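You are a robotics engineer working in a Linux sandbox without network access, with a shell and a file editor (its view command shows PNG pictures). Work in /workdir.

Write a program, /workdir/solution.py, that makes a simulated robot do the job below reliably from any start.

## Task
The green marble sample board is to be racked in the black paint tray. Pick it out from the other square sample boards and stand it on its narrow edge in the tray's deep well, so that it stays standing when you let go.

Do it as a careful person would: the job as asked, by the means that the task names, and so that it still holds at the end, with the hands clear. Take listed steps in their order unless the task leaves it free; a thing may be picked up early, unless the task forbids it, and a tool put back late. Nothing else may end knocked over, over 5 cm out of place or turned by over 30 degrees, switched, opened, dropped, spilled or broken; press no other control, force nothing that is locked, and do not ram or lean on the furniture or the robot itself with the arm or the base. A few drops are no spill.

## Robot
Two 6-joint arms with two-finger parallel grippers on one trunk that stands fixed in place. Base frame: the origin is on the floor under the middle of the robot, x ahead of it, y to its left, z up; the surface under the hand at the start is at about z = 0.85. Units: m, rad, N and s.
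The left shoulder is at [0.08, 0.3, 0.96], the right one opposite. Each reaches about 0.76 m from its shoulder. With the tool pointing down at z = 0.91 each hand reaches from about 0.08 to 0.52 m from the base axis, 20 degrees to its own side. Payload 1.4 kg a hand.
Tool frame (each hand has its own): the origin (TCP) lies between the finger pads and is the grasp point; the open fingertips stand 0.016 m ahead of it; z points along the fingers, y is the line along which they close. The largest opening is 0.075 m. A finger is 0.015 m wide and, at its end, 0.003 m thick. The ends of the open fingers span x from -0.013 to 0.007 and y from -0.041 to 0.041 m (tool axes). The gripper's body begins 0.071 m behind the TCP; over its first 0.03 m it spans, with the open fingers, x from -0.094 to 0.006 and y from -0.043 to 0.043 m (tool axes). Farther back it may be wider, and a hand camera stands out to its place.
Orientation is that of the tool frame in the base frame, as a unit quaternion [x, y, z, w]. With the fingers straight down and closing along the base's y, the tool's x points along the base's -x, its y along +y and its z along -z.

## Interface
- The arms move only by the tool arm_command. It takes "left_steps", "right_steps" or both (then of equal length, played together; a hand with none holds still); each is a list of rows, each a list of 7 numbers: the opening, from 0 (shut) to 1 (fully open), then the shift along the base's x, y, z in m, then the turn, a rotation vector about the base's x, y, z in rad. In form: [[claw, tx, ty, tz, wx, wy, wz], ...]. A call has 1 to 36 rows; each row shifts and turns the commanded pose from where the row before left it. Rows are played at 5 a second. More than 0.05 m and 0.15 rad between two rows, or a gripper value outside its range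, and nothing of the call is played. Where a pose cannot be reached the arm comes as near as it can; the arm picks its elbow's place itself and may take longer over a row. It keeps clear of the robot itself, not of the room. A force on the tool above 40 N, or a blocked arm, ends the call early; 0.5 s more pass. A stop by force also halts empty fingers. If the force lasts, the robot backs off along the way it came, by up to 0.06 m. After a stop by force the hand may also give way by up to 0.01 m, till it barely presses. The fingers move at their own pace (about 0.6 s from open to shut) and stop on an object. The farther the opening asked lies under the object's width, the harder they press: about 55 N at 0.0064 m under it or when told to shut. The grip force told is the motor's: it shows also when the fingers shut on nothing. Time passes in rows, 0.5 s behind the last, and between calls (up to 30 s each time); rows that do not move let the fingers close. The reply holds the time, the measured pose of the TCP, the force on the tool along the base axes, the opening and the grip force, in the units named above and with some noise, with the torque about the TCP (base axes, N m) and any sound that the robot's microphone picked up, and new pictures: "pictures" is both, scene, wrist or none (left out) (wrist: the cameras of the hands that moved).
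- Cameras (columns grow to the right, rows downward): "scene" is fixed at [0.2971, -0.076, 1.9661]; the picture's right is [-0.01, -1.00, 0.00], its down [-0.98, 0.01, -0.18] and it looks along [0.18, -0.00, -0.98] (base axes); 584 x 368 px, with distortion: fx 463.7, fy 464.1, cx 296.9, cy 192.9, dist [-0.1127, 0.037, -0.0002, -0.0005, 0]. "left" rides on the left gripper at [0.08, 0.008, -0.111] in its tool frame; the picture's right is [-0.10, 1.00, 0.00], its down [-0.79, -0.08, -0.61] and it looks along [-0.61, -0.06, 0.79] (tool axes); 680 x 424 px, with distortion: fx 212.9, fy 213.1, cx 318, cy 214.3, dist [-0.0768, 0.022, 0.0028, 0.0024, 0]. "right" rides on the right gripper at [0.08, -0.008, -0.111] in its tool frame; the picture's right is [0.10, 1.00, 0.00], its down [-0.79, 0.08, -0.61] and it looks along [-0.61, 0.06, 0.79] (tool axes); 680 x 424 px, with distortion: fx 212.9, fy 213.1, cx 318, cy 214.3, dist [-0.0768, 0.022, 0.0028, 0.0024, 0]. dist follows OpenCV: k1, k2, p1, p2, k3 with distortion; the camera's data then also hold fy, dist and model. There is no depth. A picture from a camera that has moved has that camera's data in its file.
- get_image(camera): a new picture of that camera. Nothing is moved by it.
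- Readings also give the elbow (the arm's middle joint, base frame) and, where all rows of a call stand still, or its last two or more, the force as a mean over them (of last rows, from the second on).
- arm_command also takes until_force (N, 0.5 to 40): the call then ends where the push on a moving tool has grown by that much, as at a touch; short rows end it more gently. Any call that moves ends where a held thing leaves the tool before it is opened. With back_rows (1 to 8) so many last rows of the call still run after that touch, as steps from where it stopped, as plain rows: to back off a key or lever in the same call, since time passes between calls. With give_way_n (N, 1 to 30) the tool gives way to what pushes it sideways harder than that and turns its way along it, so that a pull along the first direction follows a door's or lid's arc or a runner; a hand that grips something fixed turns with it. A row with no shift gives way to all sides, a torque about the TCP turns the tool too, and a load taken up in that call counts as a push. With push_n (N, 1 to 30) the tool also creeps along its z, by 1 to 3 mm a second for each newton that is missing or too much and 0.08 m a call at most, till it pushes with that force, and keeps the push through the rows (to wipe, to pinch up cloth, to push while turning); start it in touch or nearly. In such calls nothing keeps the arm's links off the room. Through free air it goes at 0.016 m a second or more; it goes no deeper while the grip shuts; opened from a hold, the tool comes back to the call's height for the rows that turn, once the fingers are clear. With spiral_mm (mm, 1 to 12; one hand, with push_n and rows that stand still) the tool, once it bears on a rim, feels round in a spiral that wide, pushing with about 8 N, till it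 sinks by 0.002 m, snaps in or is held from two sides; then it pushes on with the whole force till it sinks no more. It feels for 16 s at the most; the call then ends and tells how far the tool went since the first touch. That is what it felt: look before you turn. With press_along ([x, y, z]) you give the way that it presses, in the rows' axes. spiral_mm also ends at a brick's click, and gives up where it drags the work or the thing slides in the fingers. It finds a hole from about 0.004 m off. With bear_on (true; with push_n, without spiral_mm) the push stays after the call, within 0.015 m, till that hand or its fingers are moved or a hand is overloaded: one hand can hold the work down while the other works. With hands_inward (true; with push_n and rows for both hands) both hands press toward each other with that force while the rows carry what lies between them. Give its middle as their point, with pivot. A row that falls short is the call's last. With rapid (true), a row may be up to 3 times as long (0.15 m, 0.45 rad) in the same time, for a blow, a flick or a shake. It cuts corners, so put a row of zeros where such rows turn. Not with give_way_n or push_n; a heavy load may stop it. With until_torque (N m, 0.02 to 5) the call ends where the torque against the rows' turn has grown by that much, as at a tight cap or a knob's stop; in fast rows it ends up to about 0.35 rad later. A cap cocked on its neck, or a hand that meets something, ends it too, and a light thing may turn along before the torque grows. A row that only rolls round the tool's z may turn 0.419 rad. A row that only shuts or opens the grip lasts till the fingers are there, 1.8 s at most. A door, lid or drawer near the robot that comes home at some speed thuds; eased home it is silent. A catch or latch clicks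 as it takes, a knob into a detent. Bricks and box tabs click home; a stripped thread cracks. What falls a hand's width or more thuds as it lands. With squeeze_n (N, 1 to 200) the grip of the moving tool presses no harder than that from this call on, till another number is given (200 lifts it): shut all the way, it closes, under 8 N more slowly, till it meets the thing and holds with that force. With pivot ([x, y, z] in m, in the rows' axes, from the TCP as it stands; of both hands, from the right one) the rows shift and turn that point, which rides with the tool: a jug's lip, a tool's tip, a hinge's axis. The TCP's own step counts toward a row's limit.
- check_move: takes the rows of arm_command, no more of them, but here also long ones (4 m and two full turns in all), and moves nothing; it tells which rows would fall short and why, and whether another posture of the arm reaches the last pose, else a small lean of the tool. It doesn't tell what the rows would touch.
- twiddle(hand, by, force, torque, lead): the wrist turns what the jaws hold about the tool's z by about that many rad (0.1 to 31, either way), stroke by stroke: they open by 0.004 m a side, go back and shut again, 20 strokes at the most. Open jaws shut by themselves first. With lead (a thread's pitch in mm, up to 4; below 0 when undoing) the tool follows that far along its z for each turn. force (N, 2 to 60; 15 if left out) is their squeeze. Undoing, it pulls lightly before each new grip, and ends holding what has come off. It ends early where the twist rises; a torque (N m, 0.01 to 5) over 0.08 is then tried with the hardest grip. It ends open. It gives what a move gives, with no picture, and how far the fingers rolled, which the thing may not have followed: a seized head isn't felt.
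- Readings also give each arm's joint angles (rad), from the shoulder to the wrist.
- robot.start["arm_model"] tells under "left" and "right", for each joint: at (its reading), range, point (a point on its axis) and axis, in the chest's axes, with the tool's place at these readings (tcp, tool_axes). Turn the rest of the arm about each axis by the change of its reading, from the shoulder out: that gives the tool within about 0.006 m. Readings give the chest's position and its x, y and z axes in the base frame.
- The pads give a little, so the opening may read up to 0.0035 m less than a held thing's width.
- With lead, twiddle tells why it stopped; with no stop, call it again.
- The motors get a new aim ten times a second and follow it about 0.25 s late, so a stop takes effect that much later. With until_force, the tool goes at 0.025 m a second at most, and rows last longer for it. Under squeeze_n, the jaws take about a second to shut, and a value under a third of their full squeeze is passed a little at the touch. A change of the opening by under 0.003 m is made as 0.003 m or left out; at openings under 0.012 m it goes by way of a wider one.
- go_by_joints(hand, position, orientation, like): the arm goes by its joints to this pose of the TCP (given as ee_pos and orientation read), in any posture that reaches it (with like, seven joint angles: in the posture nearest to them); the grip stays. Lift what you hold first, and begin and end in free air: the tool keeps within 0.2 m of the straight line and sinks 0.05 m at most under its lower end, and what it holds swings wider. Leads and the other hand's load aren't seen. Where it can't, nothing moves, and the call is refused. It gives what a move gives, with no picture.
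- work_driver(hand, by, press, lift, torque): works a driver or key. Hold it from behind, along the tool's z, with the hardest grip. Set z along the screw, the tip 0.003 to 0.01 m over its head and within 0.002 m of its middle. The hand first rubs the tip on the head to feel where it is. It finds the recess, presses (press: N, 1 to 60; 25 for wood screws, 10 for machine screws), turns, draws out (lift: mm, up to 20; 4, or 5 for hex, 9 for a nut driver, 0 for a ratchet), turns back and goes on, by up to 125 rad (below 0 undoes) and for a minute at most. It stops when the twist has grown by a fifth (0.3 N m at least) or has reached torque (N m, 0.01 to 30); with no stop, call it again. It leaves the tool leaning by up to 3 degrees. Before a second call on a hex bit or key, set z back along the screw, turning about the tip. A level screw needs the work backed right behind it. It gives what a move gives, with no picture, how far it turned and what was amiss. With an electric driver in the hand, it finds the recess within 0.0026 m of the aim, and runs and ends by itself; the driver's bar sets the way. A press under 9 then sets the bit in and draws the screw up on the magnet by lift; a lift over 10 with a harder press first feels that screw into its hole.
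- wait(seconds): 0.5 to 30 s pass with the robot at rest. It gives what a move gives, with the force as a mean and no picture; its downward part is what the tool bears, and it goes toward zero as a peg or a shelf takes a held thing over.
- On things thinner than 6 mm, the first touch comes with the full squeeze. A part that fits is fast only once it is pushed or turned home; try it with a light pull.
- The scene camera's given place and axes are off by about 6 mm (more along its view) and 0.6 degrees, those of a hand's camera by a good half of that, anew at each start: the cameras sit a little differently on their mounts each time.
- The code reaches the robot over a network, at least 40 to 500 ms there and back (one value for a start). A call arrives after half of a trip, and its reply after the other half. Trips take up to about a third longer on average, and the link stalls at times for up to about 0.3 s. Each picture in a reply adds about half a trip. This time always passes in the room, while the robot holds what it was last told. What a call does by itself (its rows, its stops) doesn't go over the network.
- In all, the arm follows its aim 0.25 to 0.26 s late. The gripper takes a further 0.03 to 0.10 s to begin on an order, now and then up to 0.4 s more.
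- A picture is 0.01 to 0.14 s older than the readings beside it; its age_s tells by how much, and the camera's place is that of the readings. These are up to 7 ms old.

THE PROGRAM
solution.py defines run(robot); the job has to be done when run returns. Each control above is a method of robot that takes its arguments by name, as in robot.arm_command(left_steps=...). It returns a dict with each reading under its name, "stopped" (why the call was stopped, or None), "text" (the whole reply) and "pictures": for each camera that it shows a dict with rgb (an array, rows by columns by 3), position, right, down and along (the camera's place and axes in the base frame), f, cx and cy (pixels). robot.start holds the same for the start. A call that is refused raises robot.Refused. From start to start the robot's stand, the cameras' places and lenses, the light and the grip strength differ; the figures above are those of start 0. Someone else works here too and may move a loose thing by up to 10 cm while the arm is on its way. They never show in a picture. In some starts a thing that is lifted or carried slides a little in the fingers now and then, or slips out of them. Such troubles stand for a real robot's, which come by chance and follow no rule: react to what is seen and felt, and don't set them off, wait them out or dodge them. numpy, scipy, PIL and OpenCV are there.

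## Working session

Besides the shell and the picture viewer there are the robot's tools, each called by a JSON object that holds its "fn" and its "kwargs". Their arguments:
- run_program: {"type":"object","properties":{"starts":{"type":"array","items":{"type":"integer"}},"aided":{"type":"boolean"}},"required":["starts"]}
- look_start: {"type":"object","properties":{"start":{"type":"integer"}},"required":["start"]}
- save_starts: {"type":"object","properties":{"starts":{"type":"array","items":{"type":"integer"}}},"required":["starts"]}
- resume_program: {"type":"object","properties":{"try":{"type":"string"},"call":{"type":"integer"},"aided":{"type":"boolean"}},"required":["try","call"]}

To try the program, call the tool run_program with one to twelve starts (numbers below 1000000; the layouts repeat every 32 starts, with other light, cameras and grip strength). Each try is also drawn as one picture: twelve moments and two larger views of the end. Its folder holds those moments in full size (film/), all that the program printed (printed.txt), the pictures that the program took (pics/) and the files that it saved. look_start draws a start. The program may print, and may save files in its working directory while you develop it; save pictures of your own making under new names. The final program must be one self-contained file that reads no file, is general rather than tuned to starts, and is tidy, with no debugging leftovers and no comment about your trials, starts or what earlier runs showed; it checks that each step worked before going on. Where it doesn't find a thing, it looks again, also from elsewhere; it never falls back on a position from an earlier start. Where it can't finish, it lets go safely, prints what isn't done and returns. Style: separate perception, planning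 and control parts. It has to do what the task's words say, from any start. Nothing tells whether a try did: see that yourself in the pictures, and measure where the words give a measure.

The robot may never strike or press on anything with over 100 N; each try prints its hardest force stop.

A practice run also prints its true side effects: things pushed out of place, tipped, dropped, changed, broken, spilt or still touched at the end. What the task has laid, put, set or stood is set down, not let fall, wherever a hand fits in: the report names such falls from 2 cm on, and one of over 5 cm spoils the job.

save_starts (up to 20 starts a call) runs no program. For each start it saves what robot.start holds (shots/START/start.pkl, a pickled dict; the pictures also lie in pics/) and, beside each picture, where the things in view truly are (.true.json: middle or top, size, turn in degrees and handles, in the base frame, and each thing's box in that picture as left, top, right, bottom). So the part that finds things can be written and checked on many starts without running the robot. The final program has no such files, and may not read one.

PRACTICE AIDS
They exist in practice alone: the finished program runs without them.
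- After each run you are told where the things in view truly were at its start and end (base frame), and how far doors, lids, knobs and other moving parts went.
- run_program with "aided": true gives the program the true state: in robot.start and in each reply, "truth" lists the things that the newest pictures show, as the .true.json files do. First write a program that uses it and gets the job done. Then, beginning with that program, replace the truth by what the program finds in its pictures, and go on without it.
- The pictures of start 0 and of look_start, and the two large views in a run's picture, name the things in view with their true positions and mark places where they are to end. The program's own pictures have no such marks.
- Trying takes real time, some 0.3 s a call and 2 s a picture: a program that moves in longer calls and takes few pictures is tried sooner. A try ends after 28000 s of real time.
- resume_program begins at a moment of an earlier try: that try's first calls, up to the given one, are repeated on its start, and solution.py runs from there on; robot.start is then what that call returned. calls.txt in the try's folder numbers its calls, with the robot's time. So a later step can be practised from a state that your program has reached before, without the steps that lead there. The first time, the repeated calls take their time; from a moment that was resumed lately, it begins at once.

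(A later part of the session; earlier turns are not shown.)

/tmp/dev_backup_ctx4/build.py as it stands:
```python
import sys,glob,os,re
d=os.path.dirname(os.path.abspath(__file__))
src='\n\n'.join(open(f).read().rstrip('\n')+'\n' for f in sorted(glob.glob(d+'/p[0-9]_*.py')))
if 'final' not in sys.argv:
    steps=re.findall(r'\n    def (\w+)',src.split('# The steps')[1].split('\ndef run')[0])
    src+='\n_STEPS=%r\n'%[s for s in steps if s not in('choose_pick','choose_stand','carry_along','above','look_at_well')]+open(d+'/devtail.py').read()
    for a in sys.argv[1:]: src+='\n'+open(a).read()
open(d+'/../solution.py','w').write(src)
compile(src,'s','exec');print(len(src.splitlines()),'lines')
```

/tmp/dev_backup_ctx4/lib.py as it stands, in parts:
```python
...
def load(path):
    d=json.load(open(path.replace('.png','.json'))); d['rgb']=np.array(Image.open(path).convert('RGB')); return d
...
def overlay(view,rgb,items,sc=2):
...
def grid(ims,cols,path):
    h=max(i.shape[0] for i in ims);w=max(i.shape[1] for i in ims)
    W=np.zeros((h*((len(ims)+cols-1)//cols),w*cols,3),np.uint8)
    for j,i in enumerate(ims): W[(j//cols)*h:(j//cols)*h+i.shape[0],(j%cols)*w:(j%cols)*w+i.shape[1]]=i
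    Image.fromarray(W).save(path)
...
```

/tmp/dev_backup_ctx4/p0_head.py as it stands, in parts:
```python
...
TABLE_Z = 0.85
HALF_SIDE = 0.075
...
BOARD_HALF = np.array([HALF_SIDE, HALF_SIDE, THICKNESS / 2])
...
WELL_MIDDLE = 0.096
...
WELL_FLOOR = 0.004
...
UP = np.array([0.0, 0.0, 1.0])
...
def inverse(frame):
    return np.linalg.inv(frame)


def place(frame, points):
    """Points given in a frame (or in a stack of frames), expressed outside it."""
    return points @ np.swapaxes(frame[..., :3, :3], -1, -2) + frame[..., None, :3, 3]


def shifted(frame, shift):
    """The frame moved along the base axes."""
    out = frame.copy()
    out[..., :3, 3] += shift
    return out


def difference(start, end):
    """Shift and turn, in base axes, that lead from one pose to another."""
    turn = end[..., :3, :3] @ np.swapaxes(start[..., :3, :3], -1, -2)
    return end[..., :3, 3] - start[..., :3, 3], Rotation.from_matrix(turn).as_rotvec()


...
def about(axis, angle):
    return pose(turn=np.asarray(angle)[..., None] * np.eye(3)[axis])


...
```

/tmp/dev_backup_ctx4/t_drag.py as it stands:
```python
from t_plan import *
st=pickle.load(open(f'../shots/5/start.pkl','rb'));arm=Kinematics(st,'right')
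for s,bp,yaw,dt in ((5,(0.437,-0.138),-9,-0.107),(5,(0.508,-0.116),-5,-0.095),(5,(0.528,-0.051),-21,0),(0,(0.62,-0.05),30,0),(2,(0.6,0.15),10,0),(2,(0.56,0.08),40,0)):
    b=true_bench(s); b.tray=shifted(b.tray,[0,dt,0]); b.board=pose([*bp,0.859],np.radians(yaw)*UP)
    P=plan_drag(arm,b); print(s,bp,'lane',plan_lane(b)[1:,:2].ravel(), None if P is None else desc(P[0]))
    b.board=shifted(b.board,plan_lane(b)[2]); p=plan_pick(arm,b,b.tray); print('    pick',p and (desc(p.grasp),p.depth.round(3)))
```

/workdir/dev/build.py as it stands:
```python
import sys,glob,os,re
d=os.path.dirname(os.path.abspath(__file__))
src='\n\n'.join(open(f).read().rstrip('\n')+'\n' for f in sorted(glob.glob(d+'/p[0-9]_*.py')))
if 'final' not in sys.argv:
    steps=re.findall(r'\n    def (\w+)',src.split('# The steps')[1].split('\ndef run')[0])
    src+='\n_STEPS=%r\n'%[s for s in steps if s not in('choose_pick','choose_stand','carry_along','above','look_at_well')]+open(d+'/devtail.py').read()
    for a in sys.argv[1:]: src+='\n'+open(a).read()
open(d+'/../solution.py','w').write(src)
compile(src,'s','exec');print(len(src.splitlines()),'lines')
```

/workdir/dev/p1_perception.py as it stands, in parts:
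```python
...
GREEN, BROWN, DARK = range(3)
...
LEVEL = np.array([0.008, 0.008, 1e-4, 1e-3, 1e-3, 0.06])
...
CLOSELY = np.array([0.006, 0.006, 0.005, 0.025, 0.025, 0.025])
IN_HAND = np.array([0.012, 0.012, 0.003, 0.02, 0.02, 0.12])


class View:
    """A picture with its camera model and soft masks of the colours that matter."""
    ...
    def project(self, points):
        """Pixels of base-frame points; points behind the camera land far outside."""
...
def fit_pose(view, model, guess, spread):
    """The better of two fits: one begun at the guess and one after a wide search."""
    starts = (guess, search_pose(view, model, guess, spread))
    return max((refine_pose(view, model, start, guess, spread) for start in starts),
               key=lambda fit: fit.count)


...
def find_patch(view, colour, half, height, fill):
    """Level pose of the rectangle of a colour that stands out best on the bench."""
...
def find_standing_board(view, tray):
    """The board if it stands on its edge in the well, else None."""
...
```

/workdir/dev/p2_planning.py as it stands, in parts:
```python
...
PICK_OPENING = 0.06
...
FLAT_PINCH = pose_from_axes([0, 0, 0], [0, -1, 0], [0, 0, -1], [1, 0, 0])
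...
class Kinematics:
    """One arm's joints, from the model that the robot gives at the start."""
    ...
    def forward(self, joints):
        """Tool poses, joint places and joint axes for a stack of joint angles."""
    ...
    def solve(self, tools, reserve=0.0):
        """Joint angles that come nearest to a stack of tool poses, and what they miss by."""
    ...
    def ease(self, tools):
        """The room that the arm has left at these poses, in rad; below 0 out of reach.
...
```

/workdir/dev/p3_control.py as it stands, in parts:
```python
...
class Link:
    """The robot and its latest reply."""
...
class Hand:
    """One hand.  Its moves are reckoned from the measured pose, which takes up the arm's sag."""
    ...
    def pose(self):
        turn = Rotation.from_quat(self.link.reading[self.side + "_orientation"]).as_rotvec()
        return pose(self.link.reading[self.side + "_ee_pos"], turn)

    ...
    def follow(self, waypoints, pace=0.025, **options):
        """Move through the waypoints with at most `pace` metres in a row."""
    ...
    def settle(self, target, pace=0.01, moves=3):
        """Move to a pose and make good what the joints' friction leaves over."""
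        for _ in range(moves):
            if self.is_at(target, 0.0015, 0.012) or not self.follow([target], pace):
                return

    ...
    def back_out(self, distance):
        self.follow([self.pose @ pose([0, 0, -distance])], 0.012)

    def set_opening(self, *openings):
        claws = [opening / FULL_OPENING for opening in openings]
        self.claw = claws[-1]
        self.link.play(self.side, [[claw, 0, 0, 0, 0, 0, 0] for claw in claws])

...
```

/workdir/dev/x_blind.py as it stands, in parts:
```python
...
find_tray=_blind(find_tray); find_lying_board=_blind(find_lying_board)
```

```bash
cd /workdir/runs; for k in 217 220 221; do echo "#### $k"; sed -n '1,/== approach/p' 025_start$k/log.txt | grep -v "      T" | cut -c1-190;  done; sed -n '/== approach/,/setback/p' 025_start217/log.txt | grep -v "      T" | cut -c1-200 | head -30
```

```text
#### 217
== withdraw
  #1 t2.3 l n8 cmd[ 0 -1 90][0. 0. 0.] p[0.3964 0.2987 0.9696] w0.075 g0.1 F[2.5, 0.3, -1.9] 
  #2 t4.7 r n8 cmd[ 0  1 90][0. 0. 0.] p[ 0.3049 -0.3     0.9701] w0.075 g0.1 F[0.2, -0.2, -2.1] 
== look_over_bench
  #3 t7.5 l n10 cmd[-117  121   20][-0.3 -0.6  0.7] p[0.2824 0.4193 0.9948] w0.075 g0.1 F[2.8, 1.2, 0.3] 
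  #4 t9.8 r n8 cmd[ -25 -120   20][ 0.5 -0.6 -0.7] p[ 0.2798 -0.4212  0.9911] w0.075 g0.0 F[-0.6, 0.9, -2.6] 
!! survey 1 mode 0
  #5 get_image {'camera': 'scene'}
  #6 get_image {'camera': 'left'}
    scene tray None
    scene board [401 148 895]r[ 0.   0.  -1.1]
  #7 get_image {'camera': 'right'}
    scene tray None
  #8 t14.6 l n10 cmd[  33 -204   33][-1.4 -3.5 -0.4] p[0.313  0.2156 1.0289] w0.075 g0.1 F[-2.9, 2.3, -2.5] 
  #9 t17.6 r n11 cmd[ 36 206  37][ 1.  -3.5  0.4] p[ 0.3169 -0.2139  1.0289] w0.075 g0.0 F[-2.3, -1.2, -1.8] 
!! survey 2 mode 0
  #10 get_image {'camera': 'scene'}
    scene tray [ 495 -254  850]r[ 0.   0.  -0.1]
    scene board [406 144 895]r[ 0.   0.  -0.3]
    racked False [-90 398  45] [ 0.  0. 90.]
== approach
#### 220
== withdraw
  #1 t2.4 l n8 cmd[ 0  1 90][0. 0. 0.] p[0.3946 0.3014 0.9685] w0.075 g0.0 F[-1.3, -0.1, -1.9] 
  #2 t4.9 r n8 cmd[ 0 -1 90][0. 0. 0.] p[ 0.3053 -0.3006  0.9698] w0.075 g0.1 F[-0.5, 0.3, -1.8] 
== look_over_bench
  #3 t7.6 l n9 cmd[-115  118   21][ 0.5 -1.3 -0.2] p[0.2824 0.4199 0.9958] w0.075 g0.0 F[0.6, -0.9, -1.2] 
  #4 t10.1 r n8 cmd[ -25 -120   20][-0.5 -0.5  0.1] p[ 0.2789 -0.4208  0.99  ] w0.075 g0.0 F[1.0, -0.2, -1.3] 
!! survey 1 mode 1
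  #5 get_image {'camera': 'scene'}
  #6 get_image {'camera': 'left'}
  #7 get_image {'camera': 'right'}
  #8 t15.0 l n10 cmd[  33 -204   32][-1.3 -2.9 -0.1] p[0.3133 0.215  1.0273] w0.075 g0.1 F[-3.6, 1.9, -2.5] 
  #9 t18.1 r n11 cmd[ 37 205  38][ 1.2 -3.7 -0.2] p[ 0.3162 -0.2157  1.0321] w0.075 g0.1 F[-2.9, -1.6, -2.2] 
!! survey 2 mode 1
  #10 get_image {'camera': 'scene'}
  #11 get_image {'camera': 'left'}
    scene tray [ 460 -229  850]r[ 0.   0.  -4.6]
    scene board [399 149 895]r[ 0.   0.  -2.9]
    racked False [-91 372  45] [ 0.  0. 90.]
== approach
#### 221
== withdraw
  #1 t2.3 l n8 cmd[ 0 -1 90][0. 0. 0.] p[0.3969 0.3024 0.9691] w0.075 g0.0 F[-0.6, 0.2, -2.0] 
  #2 t4.7 r n8 cmd[ 1 -1 90][0. 0. 0.] p[ 0.3031 -0.3011  0.9691] w0.075 g0.1 F[0.0, 0.6, -2.8] 
== look_over_bench
  #3 t7.2 l n9 cmd[-117  118   21][-0.3 -0.6  0. ] p[0.2818 0.4184 0.9921] w0.075 g0.0 F[3.8, 1.3, 1.2] 
  #4 t9.6 r n8 cmd[ -23 -119   21][-0.5 -1.3 -0.1] p[ 0.2801 -0.4201  0.9925] w0.075 g0.0 F[-1.9, 1.5, -2.7] 
!! survey 1 mode 1
  #5 get_image {'camera': 'scene'}
  #6 get_image {'camera': 'left'}
  #7 get_image {'camera': 'right'}
  #8 t13.9 l n10 cmd[  34 -203   36][-1.4 -3.8 -0.3] p[0.3147 0.2163 1.0286] w0.075 g0.1 F[-3.4, 2.1, -2.2] 
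  #9 t16.9 r n11 cmd[ 36 205  35][ 1.5 -3.2 -0.1] p[ 0.3156 -0.2163  1.031 ] w0.075 g0.1 F[-1.9, -2.1, -1.6] 
!! survey 2 mode 1
  #10 get_image {'camera': 'scene'}
  #11 get_image {'camera': 'left'}
    scene tray None
    scene board [411 145 895]r[0.  0.  1.9]
  #12 get_image {'camera': 'right'}
    scene tray None
!! setback the tray or the green board was not found
== withdraw
  #13 t20.2 l n8 cmd[-7  3 90][0. 0. 0.] p[0.3126 0.2174 1.0504] w0.075 g0.0 F[-2.3, 1.9, -2.6]  left hand out of reach, approached as far as the arm can
  #14 t21.4 r n8 cmd[-6 -3 90][0. 0. 0.] p[ 0.3148 -0.2171  1.0479] w0.075 g0.1 F[-3.4, -0.8, -2.3]  right hand out of reach, approached as far as the arm can
== look_over_bench
  #15 t24.2 l n10 cmd[-33 203 -60][1.7 4.9 0.5] p[0.2816 0.4235 0.9898] w0.075 g0.1 F[3.7, 0.8, 1.1] 
  #16 t27.0 r n10 cmd[ -35 -203  -58][-1.8  4.   0.1] p[ 0.2784 -0.4174  0.992 ] w0.075 g0.0 F[2.6, -0.3, 2.9] 
!! survey 3 mode 1
  #17 get_image {'camera': 'scene'}
    scene tray [ 484 -240  850]r[ 0.  0. -0.]
    scene board [394 159 895]r[0.  0.  0.2]
    racked False [-90 399  45] [ 0.  0. 90.]
== approach
== approach
== go_to_board
  #11 t19.6 r n1 cmd[0 0 0][0. 0. 0.] p[ 0.317  -0.2139  1.0289] w0.06 g0.0 F[-0.7, -0.7, -1.5] 
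    pick ('[-38 -42   8]r[-89.3  62.5 -48.8]', np.float64(0.044))
  #12 t24.6 r n20 cmd[-43 317 -36][-52.7 -41.   75. ] p[ 0.3516 -0.0309  1.0001] w0.06 g0.1 F[-0.2, 0.6, 0.1]  right hand out of reach, approached as far as the arm can
!! setback the arm did not get to its place
== approach
== go_to_board
  #17 t37.1 r n1 cmd[0 0 0][0. 0. 0.] p[ 0.2807 -0.4185  0.9866] w0.06 g0.0 F[3.3, -0.6, 1.5] 
    pick ('[-38 -30   8]r[-89.3  62.5 -48.8]', np.float64(0.044))
  #18 t47.4 r n34 cmd[ -6 534   6][-34.9 -35.3  90.8] p[0.2738 0.1149 0.9983] w0.06 g0.0 F[0.6, -5.9, -0.1] 
  #19 get_image {'camera': 'scene'}
    scene tray [ 495 -254  850]r[ 0.  0. -0.]
    scene board [406 145 895]r[0.  0.  0.1]
  #20 get_image {'camera': 'right'}
    fit board s0.02 share0.96 n111 e7 moved[3 7 7]r[ 0.3 -0.9  0.6]
    board [409 152 902]r[ 0.3 -0.9  0.6] tips [[-105, -33, 115], [-137, -32, 65]] sup ['[ 29   0 -18]r[ 0.   0.  14.6]', '[ 42   3 -36]r[-0.   0.   1.3]']
  #21 t50.8 r n8 cmd[  4   6 -66][ -2.2 -19.    0. ] p[0.2783 0.1201 0.9794] w0.06 g0.1 F[2.0, -6.4, 0.0]  right hand out of reach, approached as far as the arm can
  #22 get_image {'camera': 'right'}
    fit board s0.006 share0.96 n90 e6 moved[-2  1  0]r[-0.3 -0.   0. ]
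    board [408 153 902]r[ 0.  -0.9  0.6] tips [[-105, -32, 103], [-122, -30, 46]] sup ['[ 30   0 -18]r[ 0.   0.  13.7]', '[ 43   3 -36]r[-0.  -0.   0.6]']
    pick ('[-47 -54  10]r[-89.3  62.5 -48.8]', np.float64(0.03499999999999999))
== grip
  #23 t57.9 r n12 cmd[ 23 -22 -68][ 0.5 -2.5 27.8] p[0.297  0.1008 0.9136] w0.06 g0.0 F[-1.8, 0.4, 3.5] 
  #24 get_image {'camera': 'right'}
    fit board s0.006 share0.90 n146 e9 moved[ 2 -7 -4]r[ 0.7  0.6 -1.6]
    board [410 147 898]r[ 0.7 -0.2 -0.9] tips [[-93, -37, 42], [-105, -42, -16]] sup 
  #25 t59.8 r n3 cmd[22 -6 -6][-0.2  1.4 -1.6] p[0.3206 0.0926 0.9052] w0.06 g0.1 F[-1.4, -5.9, 1.5] 
  #26 t60.8 r n1 cmd[-1  2  2][ 0.4 -0.  -0.3] p[0.3204 0.0954 0.9065] w0.06 g0.0 F[-0.8, -3.7, 0.9] 
  #27 get_image {'camera': 'right'}
```

```bash
cd /workdir/runs/025_start217; ls; sed -n 10,14p calls.txt | cut -c1-400; cd /workdir/dev; cat t_path.py | head -40
```

```text
calls.txt
film
film.png
log.txt
pics
printed.txt
solution.py
10 17.8 s get_image
11 19.6 s arm_command
12 24.6 s arm_command
13 26.0 s arm_command
14 28.9 s arm_command
from t_plan import *
for s in (5,8,2,0):
    st=pickle.load(open(f'../shots/{s}/start.pkl','rb'));arm=Kinematics(st,'right');b=true_bench(s)
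    for d in ([0,0,0],[-0.03,0.09,0],[-0.02,-0.1,0]):
        b2=Bench(b.table,shifted(b.tray,d),b.board,b.others)
        p=plan_pick(arm,b2,b2.tray); g=pinched(p.grasp)
        stand=best_stands(arm,b2.tray,g[None])[0][0]; V=plan_tray_look(arm,b2.tray,stand,g,0)
        S=shifted(b.board@pose(turn=[0,0.2,0])@g,0.04*UP)
        raw=carry_path(S,V,g)
        path=made_clear(arm,b2,raw,np.vstack([hand_skin(THICKNESS),board_skin(g)]),False)
        print(s,d,desc(p.grasp),arm.ease(path)[::3].round(2), b2.clearance(place(path,board_skin(g))).min().round(3),'xy dev',length((path-raw)[:,:2,3]).max().round(3),'inside',place(inverse(b.table),(path@inverse(g))[:,:3,3])[::3,0].round(2))
```

```bash
cd /workdir/dev; cat > x_probe.py <<'EOF'
import pickle
def run(robot):
    link=Link(robot); hand=Hand(link,'right'); hand.set_opening(PICK_OPENING)
    hand.back_out(0.09)
    def P(p,yaw,pitch): return pose(p)@about(2,yaw)@about(1,pitch)@FLAT_PINCH
    hand.follow([P([0.40,-0.1,1.02],0.3,0.7)],0.03)
    hand.settle(P([0.40,-0.05,1.0],0.3,0.5))
    rng=np.random.default_rng(0); out=[]
    for k in range(500):
        T=P([rng.uniform(0.18,0.38),rng.uniform(-0.25,0.2),rng.uniform(0.87,1.04)],rng.uniform(-0.2,1.0),rng.uniform(0.15,1.0))
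        if hand.arm.ease(T[None])[0]<-0.15: continue
        s,t=difference(hand.pose,T); n=12
        r=robot.check_move(right_steps=[[hand.claw,*(s/n).tolist(),*(t/n).tolist()]]*n)
        out.append((hand.pose,T,r['text']))
    pickle.dump((out,link.robot.start['arm_model']),open('probe.pkl','wb'))
    print(len(out))
EOF
python3 build.py x_probe.py
```

```text
1517 lines
```

{"fn": "run_program", "kwargs": {"starts": [0], "aided": true}}

```text
start 0: the program ran to its end; ended at 60 s after 470 calls; force stops 0; side effects: none; picture: runs/026_start0/film.png
truly, at the start (base frame, m): green marble sample middle [0.51, 0.1, 0.895], turned -90.0 degrees; paint tray middle [0.6, -0.3, 0.882], turned -90.0 degrees; white marble sample middle [0.54, 0.1, 0.877], turned -75.0 degrees; black marble sample middle [0.55, 0.1, 0.859], turned -90.0 degrees; long stirring stick middle [0.77, 0.4, 0.854], turned -90.0 degrees; rough sample board middle [0.68, 0.59, 0.859], turned -90.0 degrees
truly, at the end (base frame, m): green marble sample middle [0.51, 0.1, 0.895], turned -90.0 degrees; paint tray middle [0.6, -0.3, 0.882], turned -90.0 degrees; white marble sample middle [0.54, 0.1, 0.877], turned -75.0 degrees; black marble sample middle [0.55, 0.1, 0.859], turned -90.0 degrees; long stirring stick middle [0.77, 0.4, 0.854], turned -90.0 degrees; rough sample board middle [0.68, 0.59, 0.859], turned -90.0 degrees
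464
```

```bash
cd /workdir/dev; cat > t_probe.py <<'EOF'
from lib import *
import collections,re
out,_=pickle.load(open('../runs/026_start0/probe.pkl','rb'))
c=collections.Counter(re.sub(r'[-\d.]+','N',t)[:330] for _,_,t in out)
for k,v in c.most_common(8): print(v,k,'\n')
EOF
python3 t_probe.py
```

```text
431 every row is in reach 

11 right hand would fall short: row N (row N: the arm would meet the robot's body; short by N m and N rad; no clear posture reaches the last pose from here; it does with the tool turned by [N, N, N] rad about the base axes) 

8 right hand would fall short: row N (row N: the arm would meet the other arm; short by N m and N rad; no clear posture reaches the last pose from here; it does with the tool turned by [N, N, N] rad about the base axes) 

5 right hand would fall short: row N, N (row N: the arm would meet the other arm; short by N m and N rad; no clear posture reaches the last pose from here; it does with the tool turned by [N, N, N] rad about the base axes) 

4 right hand would fall short: row N, N (row N: the arm would meet the robot's body; short by N m and N rad; no clear posture reaches the last pose from here; it does with the tool turned by [N, N, N] rad about the base axes) 

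2 right hand would fall short: row N, N, N (row N: the arm would meet the other arm; short by N m and N rad; no clear posture reaches the last pose from here; it does with the tool turned by [N, N, N] rad about the base axes) 

1 right hand would fall short: row N (row N: the arm would meet the robot's body; short by N m and N rad; no clear posture reaches the last pose from here) 

1 right hand would fall short: row N, N, N (row N: the arm would meet the robot's body; short by N m and N rad; no clear posture reaches the last pose from here; it does with the tool turned by [N, N, N] rad about the base axes) 
```

```bash
cd /workdir/dev; cat >> t_probe.py <<'EOF'
arm=Kinematics(_st,'right')
Ts=np.array([T for _,T,_ in out]); e=arm.ease(Ts); j,_=arm.solve(Ts); _,pts,_=arm.forward(j)
body=np.array(["robot's body" in t for _,_,t in out]); other=np.array(["other arm" in t for _,_,t in out])
print('ok with ease<0.04:',((e<0.04)&~body&~other).sum(),' body with ease>0.04:',((e>0.04)&body).sum())
rear=place(Ts,np.array([[-0.044,0,-0.17]]))[:,0]
for k in np.flatnonzero(body): print(Ts[k,:3,3],'ease',round(e[k],2),'wrist',pts[k,3]-arm.shoulder,'j5',pts[k,4]-arm.shoulder,'rear',rear[k]-arm.shoulder, re.search(r'short by (\S+)',out[k][2]).group(1))
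import matplotlib
EOF
python3 t_probe.py 2>&1 | tail -22
```

```text
431 every row is in reach 

11 right hand would fall short: row N (row N: the arm would meet the robot's body; short by N m and N rad; no clear posture reaches the last pose from here; it does with the tool turned by [N, N, N] rad about the base axes) 

8 right hand would fall short: row N (row N: the arm would meet the other arm; short by N m and N rad; no clear posture reaches the last pose from here; it does with the tool turned by [N, N, N] rad about the base axes) 

5 right hand would fall short: row N, N (row N: the arm would meet the other arm; short by N m and N rad; no clear posture reaches the last pose from here; it does with the tool turned by [N, N, N] rad about the base axes) 

4 right hand would fall short: row N, N (row N: the arm would meet the robot's body; short by N m and N rad; no clear posture reaches the last pose from here; it does with the tool turned by [N, N, N] rad about the base axes) 

2 right hand would fall short: row N, N, N (row N: the arm would meet the other arm; short by N m and N rad; no clear posture reaches the last pose from here; it does with the tool turned by [N, N, N] rad about the base axes) 

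1 right hand would fall short: row N (row N: the arm would meet the robot's body; short by N m and N rad; no clear posture reaches the last pose from here) 

1 right hand would fall short: row N, N, N (row N: the arm would meet the robot's body; short by N m and N rad; no clear posture reaches the last pose from here; it does with the tool turned by [N, N, N] rad about the base axes) 

Traceback (most recent call last):
  File "/workdir/dev/t_probe.py", line 6, in <module>
    arm=Kinematics(_st,'right')
                   ^^^
NameError: name '_st' is not defined
```

```bash
cd /workdir/dev; sed -i "s/^arm=Kinematics(_st,'right')/arm=Kinematics(pickle.load(open('..\/shots\/0\/start.pkl','rb')),'right')/; /^import matplotlib/d; /most_common/d" t_probe.py; python3 t_probe.py 2>&1 | tail -22
```

```text
ok with ease<0.04: 7  body with ease>0.04: 17
[0.283 0.168 0.881] ease 0.14 wrist [ 0.044  0.31  -0.027] j5 [ 0.06   0.39  -0.006] rear [ 0.056  0.378 -0.044] 0.01
[ 0.182 -0.086  0.883] ease 0.08 wrist [-0.042  0.115  0.039] j5 [-0.056  0.194  0.013] rear [-0.054  0.164 -0.013] 0.014
[ 0.223 -0.216  0.964] ease 0.17 wrist [-0.021  0.114  0.111] j5 [-0.021  0.162  0.043] rear [-0.024  0.123  0.039] 0.02
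[ 0.195 -0.01   0.898] ease -0.07 wrist [-0.029  0.137 -0.015] j5 [-0.034  0.218  0.003] rear [-0.036  0.205 -0.033] 0.013
[0.221 0.025 0.872] ease 0.26 wrist [-0.015  0.392  0.032] j5 [-0.014  0.418 -0.047] rear [-0.018  0.379 -0.039] 0.012
[ 0.193 -0.231  0.964] ease 0.12 wrist [-0.065  0.163  0.088] j5 [-0.057  0.134  0.009] rear [-0.054  0.109  0.04 ] 0.007
[ 0.188 -0.165  0.885] ease 0.3 wrist [-0.022  0.138  0.109] j5 [-0.022  0.192  0.045] rear [-0.025  0.153  0.039] 0.006
[ 0.229 -0.222  0.972] ease 0.16 wrist [-0.014  0.114  0.118] j5 [-0.011  0.164  0.05 ] rear [-0.017  0.125  0.045] 0.019
[ 0.183 -0.176  0.962] ease 0.13 wrist [-0.048  0.057  0.108] j5 [-0.075  0.113  0.051] rear [-0.062  0.078  0.039] 0.008
[ 0.19  -0.15   0.884] ease 0.27 wrist [-0.056  0.237  0.029] j5 [-0.054  0.23  -0.055] rear [-0.053  0.197 -0.033] 0.009
[ 0.202 -0.172  0.94 ] ease 0.31 wrist [-0.038  0.161  0.11 ] j5 [-0.042  0.196  0.034] rear [-0.041  0.157  0.037] 0.019
[0.192 0.001 0.873] ease 0.52 wrist [-0.038  0.268  0.061] j5 [-0.042  0.334  0.009] rear [-0.043  0.297 -0.005] 0.005
[0.215 0.043 0.904] ease 0.22 wrist [-0.032  0.286  0.015] j5 [-0.036  0.369  0.001] rear [-0.038  0.344 -0.029] 0.003
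[ 0.186 -0.16   0.968] ease 0.4 wrist [-0.051  0.172  0.151] j5 [-0.056  0.203  0.074] rear [-0.052  0.164  0.079] 0.011
[0.262 0.162 0.884] ease 0.18 wrist [ 0.04   0.281 -0.019] j5 [0.057 0.361 0.001] rear [ 0.053  0.349 -0.037] 0.007
[ 0.204 -0.228  0.979] ease 0.36 wrist [-0.027  0.113  0.166] j5 [-0.029  0.15   0.091] rear [-0.03   0.11   0.094] 0.007
[ 0.232 -0.013  0.872] ease 0.13 wrist [ 0.002  0.136 -0.004] j5 [0.015 0.219 0.004] rear [ 0.01   0.201 -0.031] 0.014
[0.217 0.155 0.884] ease 0.42 wrist [-0.015  0.341  0.028] j5 [-0.014  0.424  0.019] rear [-0.017  0.4   -0.012] 0.017
```

```bash
cd /workdir/dev; cat t_plan.py; cat t_drag.py
```

```text
from lib import *
def true_bench(s):
    th={t['name'].split()[0]:t for t in json.load(open(f'../shots/{s}/pics/000_scene.true.json'))['things']}
    f=lambda n:pose(th[n]['centre'],np.radians(th[n]['yaw']+90)*UP)
    tray=f('paint');tray[2,3]=TABLE_Z
    table=pose([*f('green')[:2,3],TABLE_Z],np.radians(-6)*UP)@pose([-0.074,0,0])
    return Bench(table,tray,f('green'),[f('white'),f('black')])
def ang(T):
    z=T[:3,2]; return f"yaw{np.degrees(np.arctan2(z[1],z[0])):.0f} pitch{np.degrees(np.arcsin(-z[2])):.0f}"
def desc(T): return f"{np.round(T[:3,3]*1000).astype(int)} "+ang(T)
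if __name__=='__main__':
  for s in (0,2,5):
    st=pickle.load(open(f'../shots/{s}/start.pkl','rb'));arm=Kinematics(st,'right');b=true_bench(s)
    print(s,b.board[:3,3],b.tray[:3,3],[desc(plan_lookout(arm,k)) for k in (0,1)])
    for d in ([0,0,0],[0.1,0,0.02],[0.07,0.07,0.02],[0,0.1,0],[-0.06,0.07,-0.02],[0.07,-0.07,0.025]):
        b2=Bench(b.table,shifted(b.tray,[*d[:2],0]),b.board,b.others);tr=shifted(b.tray,d);t0=time.time()
        p0=plan_pick(arm,Bench(b2.table,b2.tray,b2.board),b2.tray); p=plan_pick(arm,b2,tr,p0)
        if p is None: print(s,d,'none');continue
        g=pinched(p.grasp);stand,m=best_stands(arm,tr,g[None],np.radians([0,5,-5,10,-10]));T=tr@stand[0]@g;H=plan_hover(arm,tr,stand[0],g);V=plan_tray_look(arm,tr,stand[0],g,0)
        print(' ',d,p0 and desc(p0.grasp),'|',desc(p.grasp),p.depth.round(3),arm.ease(b.board@p.grasp).round(2),'|',stand[0][[0,2],3],ang(T),arm.ease(T).round(2),'|',ang(H),arm.ease(H).round(2),'| back',(H-V)[0,3].round(2),ang(V),round(time.time()-t0,1))
from t_plan import *
def lean(c,yaw,tilt,way):
    return footed(advanced(pose(c,np.radians(yaw)*UP),0,np.radians(tilt)*np.array([np.cos(way),np.sin(way),0])),TABLE_Z)
for s in (5,2,0):
    st=pickle.load(open(f'../shots/{s}/start.pkl','rb'));arm=Kinematics(st,'right');b=true_bench(s)
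    for dx,dy,yaw,tilt,ty in ((0.063,-0.21,0,0,-0.085),(0.06,-0.166,0,0,-0.005),(0.094,-0.107,-23,14,0),(0.13,-0.112,9,15,0),(0.048,-0.104,15,20,0),(0.082,-0.184,18,-25,-0.01),(-0.03,-0.09,22,24,0)):
        B=lean([b.board[0,3]+dx,b.board[1,3]+dy,0.859],yaw,tilt,np.radians(yaw))
        b2=Bench(b.table,shifted(b.tray,[0,ty,0]),B,b.others);t0=time.time()
        p=plan_drag(arm,b2);t1=time.time();k=plan_pick(arm,b2,b2.tray)
        print(s,B[:2,3],tilt,None if p is None else (desc(p[0]),(p[-1]-p[0])[0,3].round(3),(p[0]-B)[1,3].round(3)),k and (desc(k.grasp),k.depth.round(3)),round(t1-t0,1))
```

```bash
cd /workdir/dev; cat > t_stand.py <<'EOF'
from lib import *
for d in sorted(glob.glob('../runs/023_start*')+glob.glob('../runs/025_start*'))+['../runs/021_start155','../runs/021_start161']:
    ps=sorted(glob.glob(d+'/pics/*scene.png')); 
    v0=View(load(ps[1] if '025' in d else ps[0])); v=View(load(ps[-1]))
    t0=find_tray(v0,LEVEL)
    t=find_tray(v,LEVEL,t0)
    b=find_standing_board(v,t if t is not None else t0) if (t is not None or t0 is not None) else None
    print(d[-12:],len(ps),t0 is not None,t is not None,None if b is None else (inverse(t if t is not None else t0)@b)[:3,3])
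EOF
python3 t_stand.py; cat ../runs/021_start155/printed.txt ../runs/021_start161/printed.txt
```

```text
023_start200 6 True True None
023_start201 7 True True None
023_start202 6 True True [-0.008  0.082  0.079]
023_start203 7 True True [-0.001  0.094  0.079]
023_start204 6 True True None
023_start205 6 True True None
023_start206 6 True True None
023_start207 6 True True None
023_start208 6 True True None
023_start209 6 True True None
023_start210 6 True True None
023_start211 6 True True [-0.     0.097  0.079]
025_start216 7 True True None
025_start217 8 True True None
025_start218 7 True True None
025_start219 8 True True None
025_start220 8 True True [-0.002  0.096  0.079]
025_start221 8 True True None
021_start155 5 True True None
021_start161 5 True True [0.032 0.085 0.079]
Attempt 1: dropped.
Not done: the green board has not been stood in the tray's well.
Attempt 1: dropped.
Not done: the green board has not been stood in the tray's well.
```

```bash
cd /workdir/dev; cat > t_stand2.py <<'EOF'
from lib import *
ims=[]
for d in ['../runs/021_start155','../runs/023_start200','../runs/023_start201','../runs/023_start206','../runs/023_start207','../runs/023_start208']:
    ps=sorted(glob.glob(d+'/pics/*scene.png')); p=load(ps[-1]); v=View(p)
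    t=find_tray(v,LEVEL,find_tray(View(load(ps[0])),LEVEL))
    top = TABLE_Z + WELL_FLOOR + 2 * HALF_SIDE
    patch = shifted(find_patch(v, BROWN, BOARD_HALF[1:], top, 0.6), -HALF_SIDE * UP)
    spread = [0.008, 0.001, 0.008, 0.01, 0.06, 0.01]
    fits=[fit_pose(v, board_outline, patch @ about(0, side * np.pi / 2), spread) for side in (-1,1)]
    print(d,(inverse(t)@patch)[:3,3],[(round(f.share,2),f.count,f.edges) for f in fits])
    f=max(fits,key=lambda f:f.count)
    im=overlay(v,p['rgb'],[(board_outline,f.frame,(255,0,0))],3)
    c=(v.project(t[None,:3,3])[0]*3).astype(int); ims.append(im[max(c[1]-200,0):c[1]+160,c[0]-280:c[0]+140])
grid(ims,3,'/tmp/st.png')
EOF
python3 t_stand2.py
```

```text
../runs/021_start155 [0.107 0.71  0.079] [(0.28, 37, np.int64(3)), (0.26, 34, np.int64(3))]
../runs/023_start200 [0.116 0.766 0.079] [(0.25, 33, np.int64(2)), (0.23, 31, np.int64(2))]
../runs/023_start201 [0.171 0.74  0.079] [(0.82, 93, np.int64(7)), (0.81, 92, np.int64(7))]
../runs/023_start206 [0.11  0.751 0.079] [(0.24, 32, np.int64(2)), (0.23, 30, np.int64(2))]
../runs/023_start207 [0.078 0.71  0.079] [(0.3, 39, np.int64(3)), (0.26, 34, np.int64(3))]
../runs/023_start208 [0.095 0.706 0.079] [(0.27, 35, np.int64(3)), (0.25, 33, np.int64(3))]
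```

View /tmp/st.png

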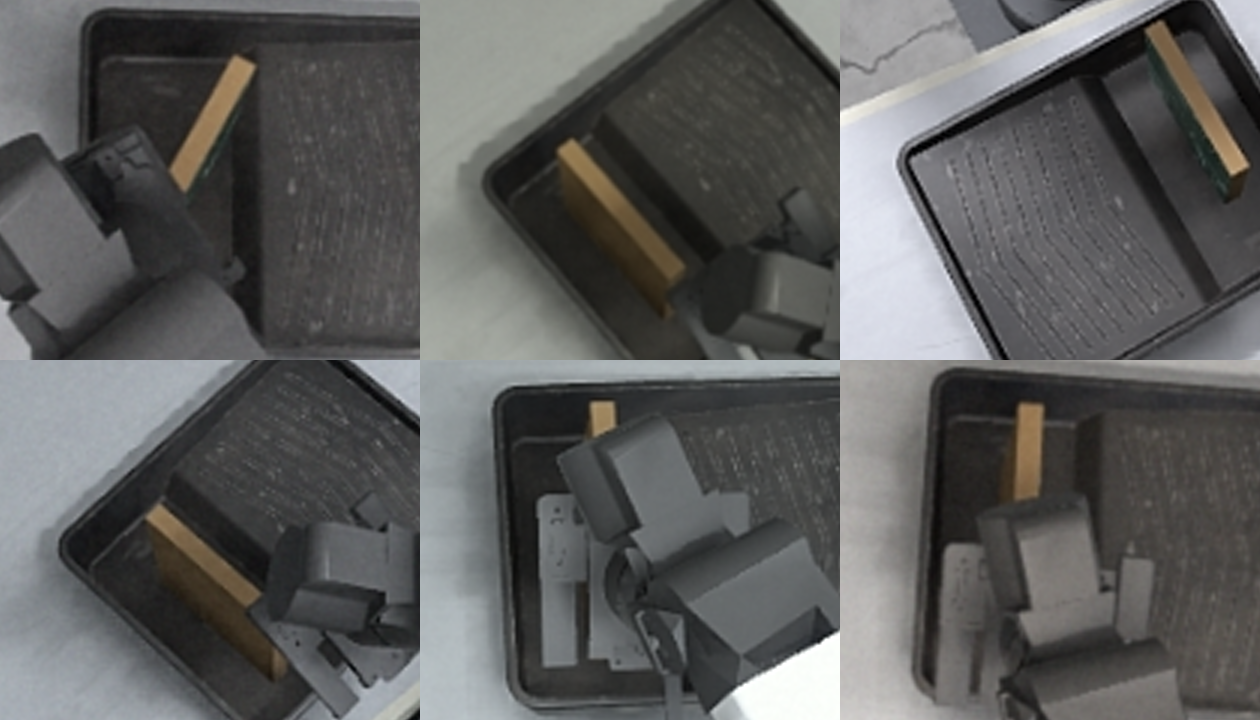

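```bash
cd /workdir/dev; python3 - <<'EOF'
def sub(path, old, new):
    s=open(path).read()
    assert s.count(old)==1, (path, old, s.count(old))
    open(path,'w').write(s.replace(old,new))
sub('p1_perception.py', '''    top = TABLE_Z + WELL_FLOOR + 2 * HALF_SIDE
    patch = shifted(find_patch(view, BROWN, BOARD_HALF[1:], top, 0.6), -HALF_SIDE * UP)
    spread = [0.008, 0.001, 0.008, 0.01, 0.06, 0.01]
    guesses = [patch @ about(0, side * np.pi / 2) for side in (-1, 1)]
    fit = max((fit_pose(view, board_outline, guess, spread) for guess in guesses),
              key=lambda fit: fit.count)
''', '''    middle = tray @ pose([0, WELL_MIDDLE, WELL_FLOOR + HALF_SIDE])
    guesses = [middle @ about(0, side * np.pi / 2) for side in (-1, 1)]
    fit = max((fit_pose(view, board_outline, guess, IN_WELL) for guess in guesses),
              key=lambda fit: fit.count)
''')
sub('p1_perception.py', '''IN_HAND = np.array([0.012, 0.012, 0.003, 0.02, 0.02, 0.12])
''','''IN_HAND = np.array([0.012, 0.012, 0.003, 0.02, 0.02, 0.12])
IN_WELL = np.array([0.025, 0.003, 0.02, 0.01, 0.25, 0.01])
''')
EOF
cat > t_stand.py <<'EOF'
from lib import *
import re
for d in sorted(glob.glob('../runs/023_start*')+glob.glob('../runs/025_start*')+glob.glob('../runs/021_start*')):
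    ps=sorted(glob.glob(d+'/pics/*scene.png')); 
    v0=View(load(ps[1] if '025' in d else ps[0])); v=View(load(ps[-1]))
    L=open(d+'/log.txt').read()
    t0=find_tray(v0,LEVEL)
    t=find_tray(v,LEVEL,t0); t=t0 if t is None else t
    middle = t @ pose([0, WELL_MIDDLE, WELL_FLOOR + HALF_SIDE])
    fits=[fit_pose(v, board_outline, middle @ about(0, side * np.pi / 2), IN_WELL) for side in (-1,1)]
    b=find_standing_board(v,t)
    print(d[-12:],[(round(f.share,2),f.count,int(f.edges)) for f in fits],None if b is None else (inverse(t)@b)[:3,3], re.findall(r'T green (.*)',L)[-1][-32:], find_standing_board(v0,t0) is not None)
EOF
python3 t_stand.py
```

```text
021_start150 [(0.0, 0, 0), (0.11, 15, 1)] None , 0.896] 180.0 27 [0.854, 0.938] False
021_start151 [(0.23, 30, 3), (0.0, 0, 0)] None 66, 0.859] -89.0 0 [0.85, 0.868] False
021_start152 [(0.08, 10, 1), (0.03, 4, 1)] None , 0.899] -162.0 25 [0.85, 0.948] False
021_start153 [(0.0, 0, 0), (0.0, 0, 0)] None , 0.884] -113.0 14 [0.85, 0.918] False
021_start154 [(0.0, 0, 0), (0.0, 0, 0)] None 12, 0.88] 99.0 165 [0.85, 0.909] False
021_start155 [(0.42, 55, 4), (0.31, 41, 3)] None , 0.929] 153.0 90 [0.854, 1.004] False
021_start156 [(0.47, 28, 2), (0.28, 17, 1)] None 0.881] -164.0 169 [0.854, 0.907] False
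021_start157 [(0.27, 36, 4), (0.33, 43, 3)] None , 0.896] 176.0 27 [0.854, 0.938] False
021_start158 [(0.37, 22, 2), (0.23, 30, 2)] None , 0.889] 177.0 172 [0.868, 0.91] False
021_start159 [(0.09, 12, 2), (0.5, 66, 5)] None 0.888] -143.0 172 [0.864, 0.911] False
021_start160 [(0.0, 0, 0), (0.0, 0, 0)] None , 0.884] 105.0 160 [0.85, 0.918] False
021_start161 [(0.27, 36, 3), (1.0, 132, 7)] [0.031 0.084 0.077]  0.929] -180.0 90 [0.854, 1.004] False
023_start200 [(0.27, 36, 3), (0.9, 119, 7)] [0.006 0.099 0.079]  0.929] -180.0 90 [0.854, 1.004] False
023_start201 [(0.58, 77, 4), (0.73, 97, 7)] [-0.021  0.092  0.078] , 0.929] 180.0 90 [0.854, 1.004] False
023_start202 [(0.27, 36, 3), (0.91, 120, 7)] [-0.008  0.082  0.079]  0.929] -179.0 90 [0.854, 1.004] False
023_start203 [(0.27, 36, 3), (0.97, 128, 7)] [-0.001  0.094  0.078]  0.929] -180.0 90 [0.854, 1.004] False
023_start204 [(0.2, 27, 2), (0.58, 77, 5)] [-0.005  0.096  0.079] , 0.929] 180.0 90 [0.854, 1.004] False
023_start205 [(0.14, 18, 3), (0.3, 18, 3)] None  0.929] -180.0 90 [0.854, 1.004] False
023_start206 [(0.2, 26, 2), (0.82, 108, 6)] [-0.007  0.087  0.078]  0.929] -180.0 90 [0.854, 1.004] False
023_start207 [(0.11, 14, 1), (0.14, 19, 1)] None , 0.929] 180.0 90 [0.854, 1.004] False
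023_start208 [(0.17, 23, 2), (0.36, 48, 4)] None , 0.929] 180.0 90 [0.854, 1.004] False
023_start209 [(0.18, 24, 2), (0.81, 107, 6)] [0.002 0.092 0.079]  0.929] -180.0 90 [0.854, 1.004] False
023_start210 [(0.19, 25, 2), (0.61, 80, 5)] [-0.006  0.096  0.079] , 0.929] 180.0 90 [0.854, 1.004] False
023_start211 [(0.3, 39, 3), (0.9, 119, 7)] [-0.     0.096  0.08 ] , 0.929] 180.0 90 [0.854, 1.004] False
025_start216 [(0.28, 37, 3), (0.89, 117, 7)] [-0.004  0.093  0.078] , 0.929] 180.0 90 [0.854, 1.004] False
025_start217 [(0.26, 34, 3), (0.85, 112, 7)] [0.001 0.094 0.079]  0.929] -180.0 90 [0.854, 1.004] False
025_start218 [(0.18, 24, 2), (0.86, 113, 6)] [0.006 0.094 0.079]  0.929] -180.0 90 [0.854, 1.004] False
025_start219 [(0.16, 21, 2), (0.71, 94, 6)] [-0.004  0.097  0.078]  0.929] -180.0 90 [0.854, 1.004] False
025_start220 [(1.0, 60, 4), (1.0, 60, 4)] [-0.002  0.096  0.079] , 0.929] 179.0 90 [0.854, 1.004] False
025_start221 [(0.21, 28, 2), (0.89, 117, 6)] [-0.005  0.092  0.079] , 0.929] 180.0 90 [0.854, 1.004] False
```

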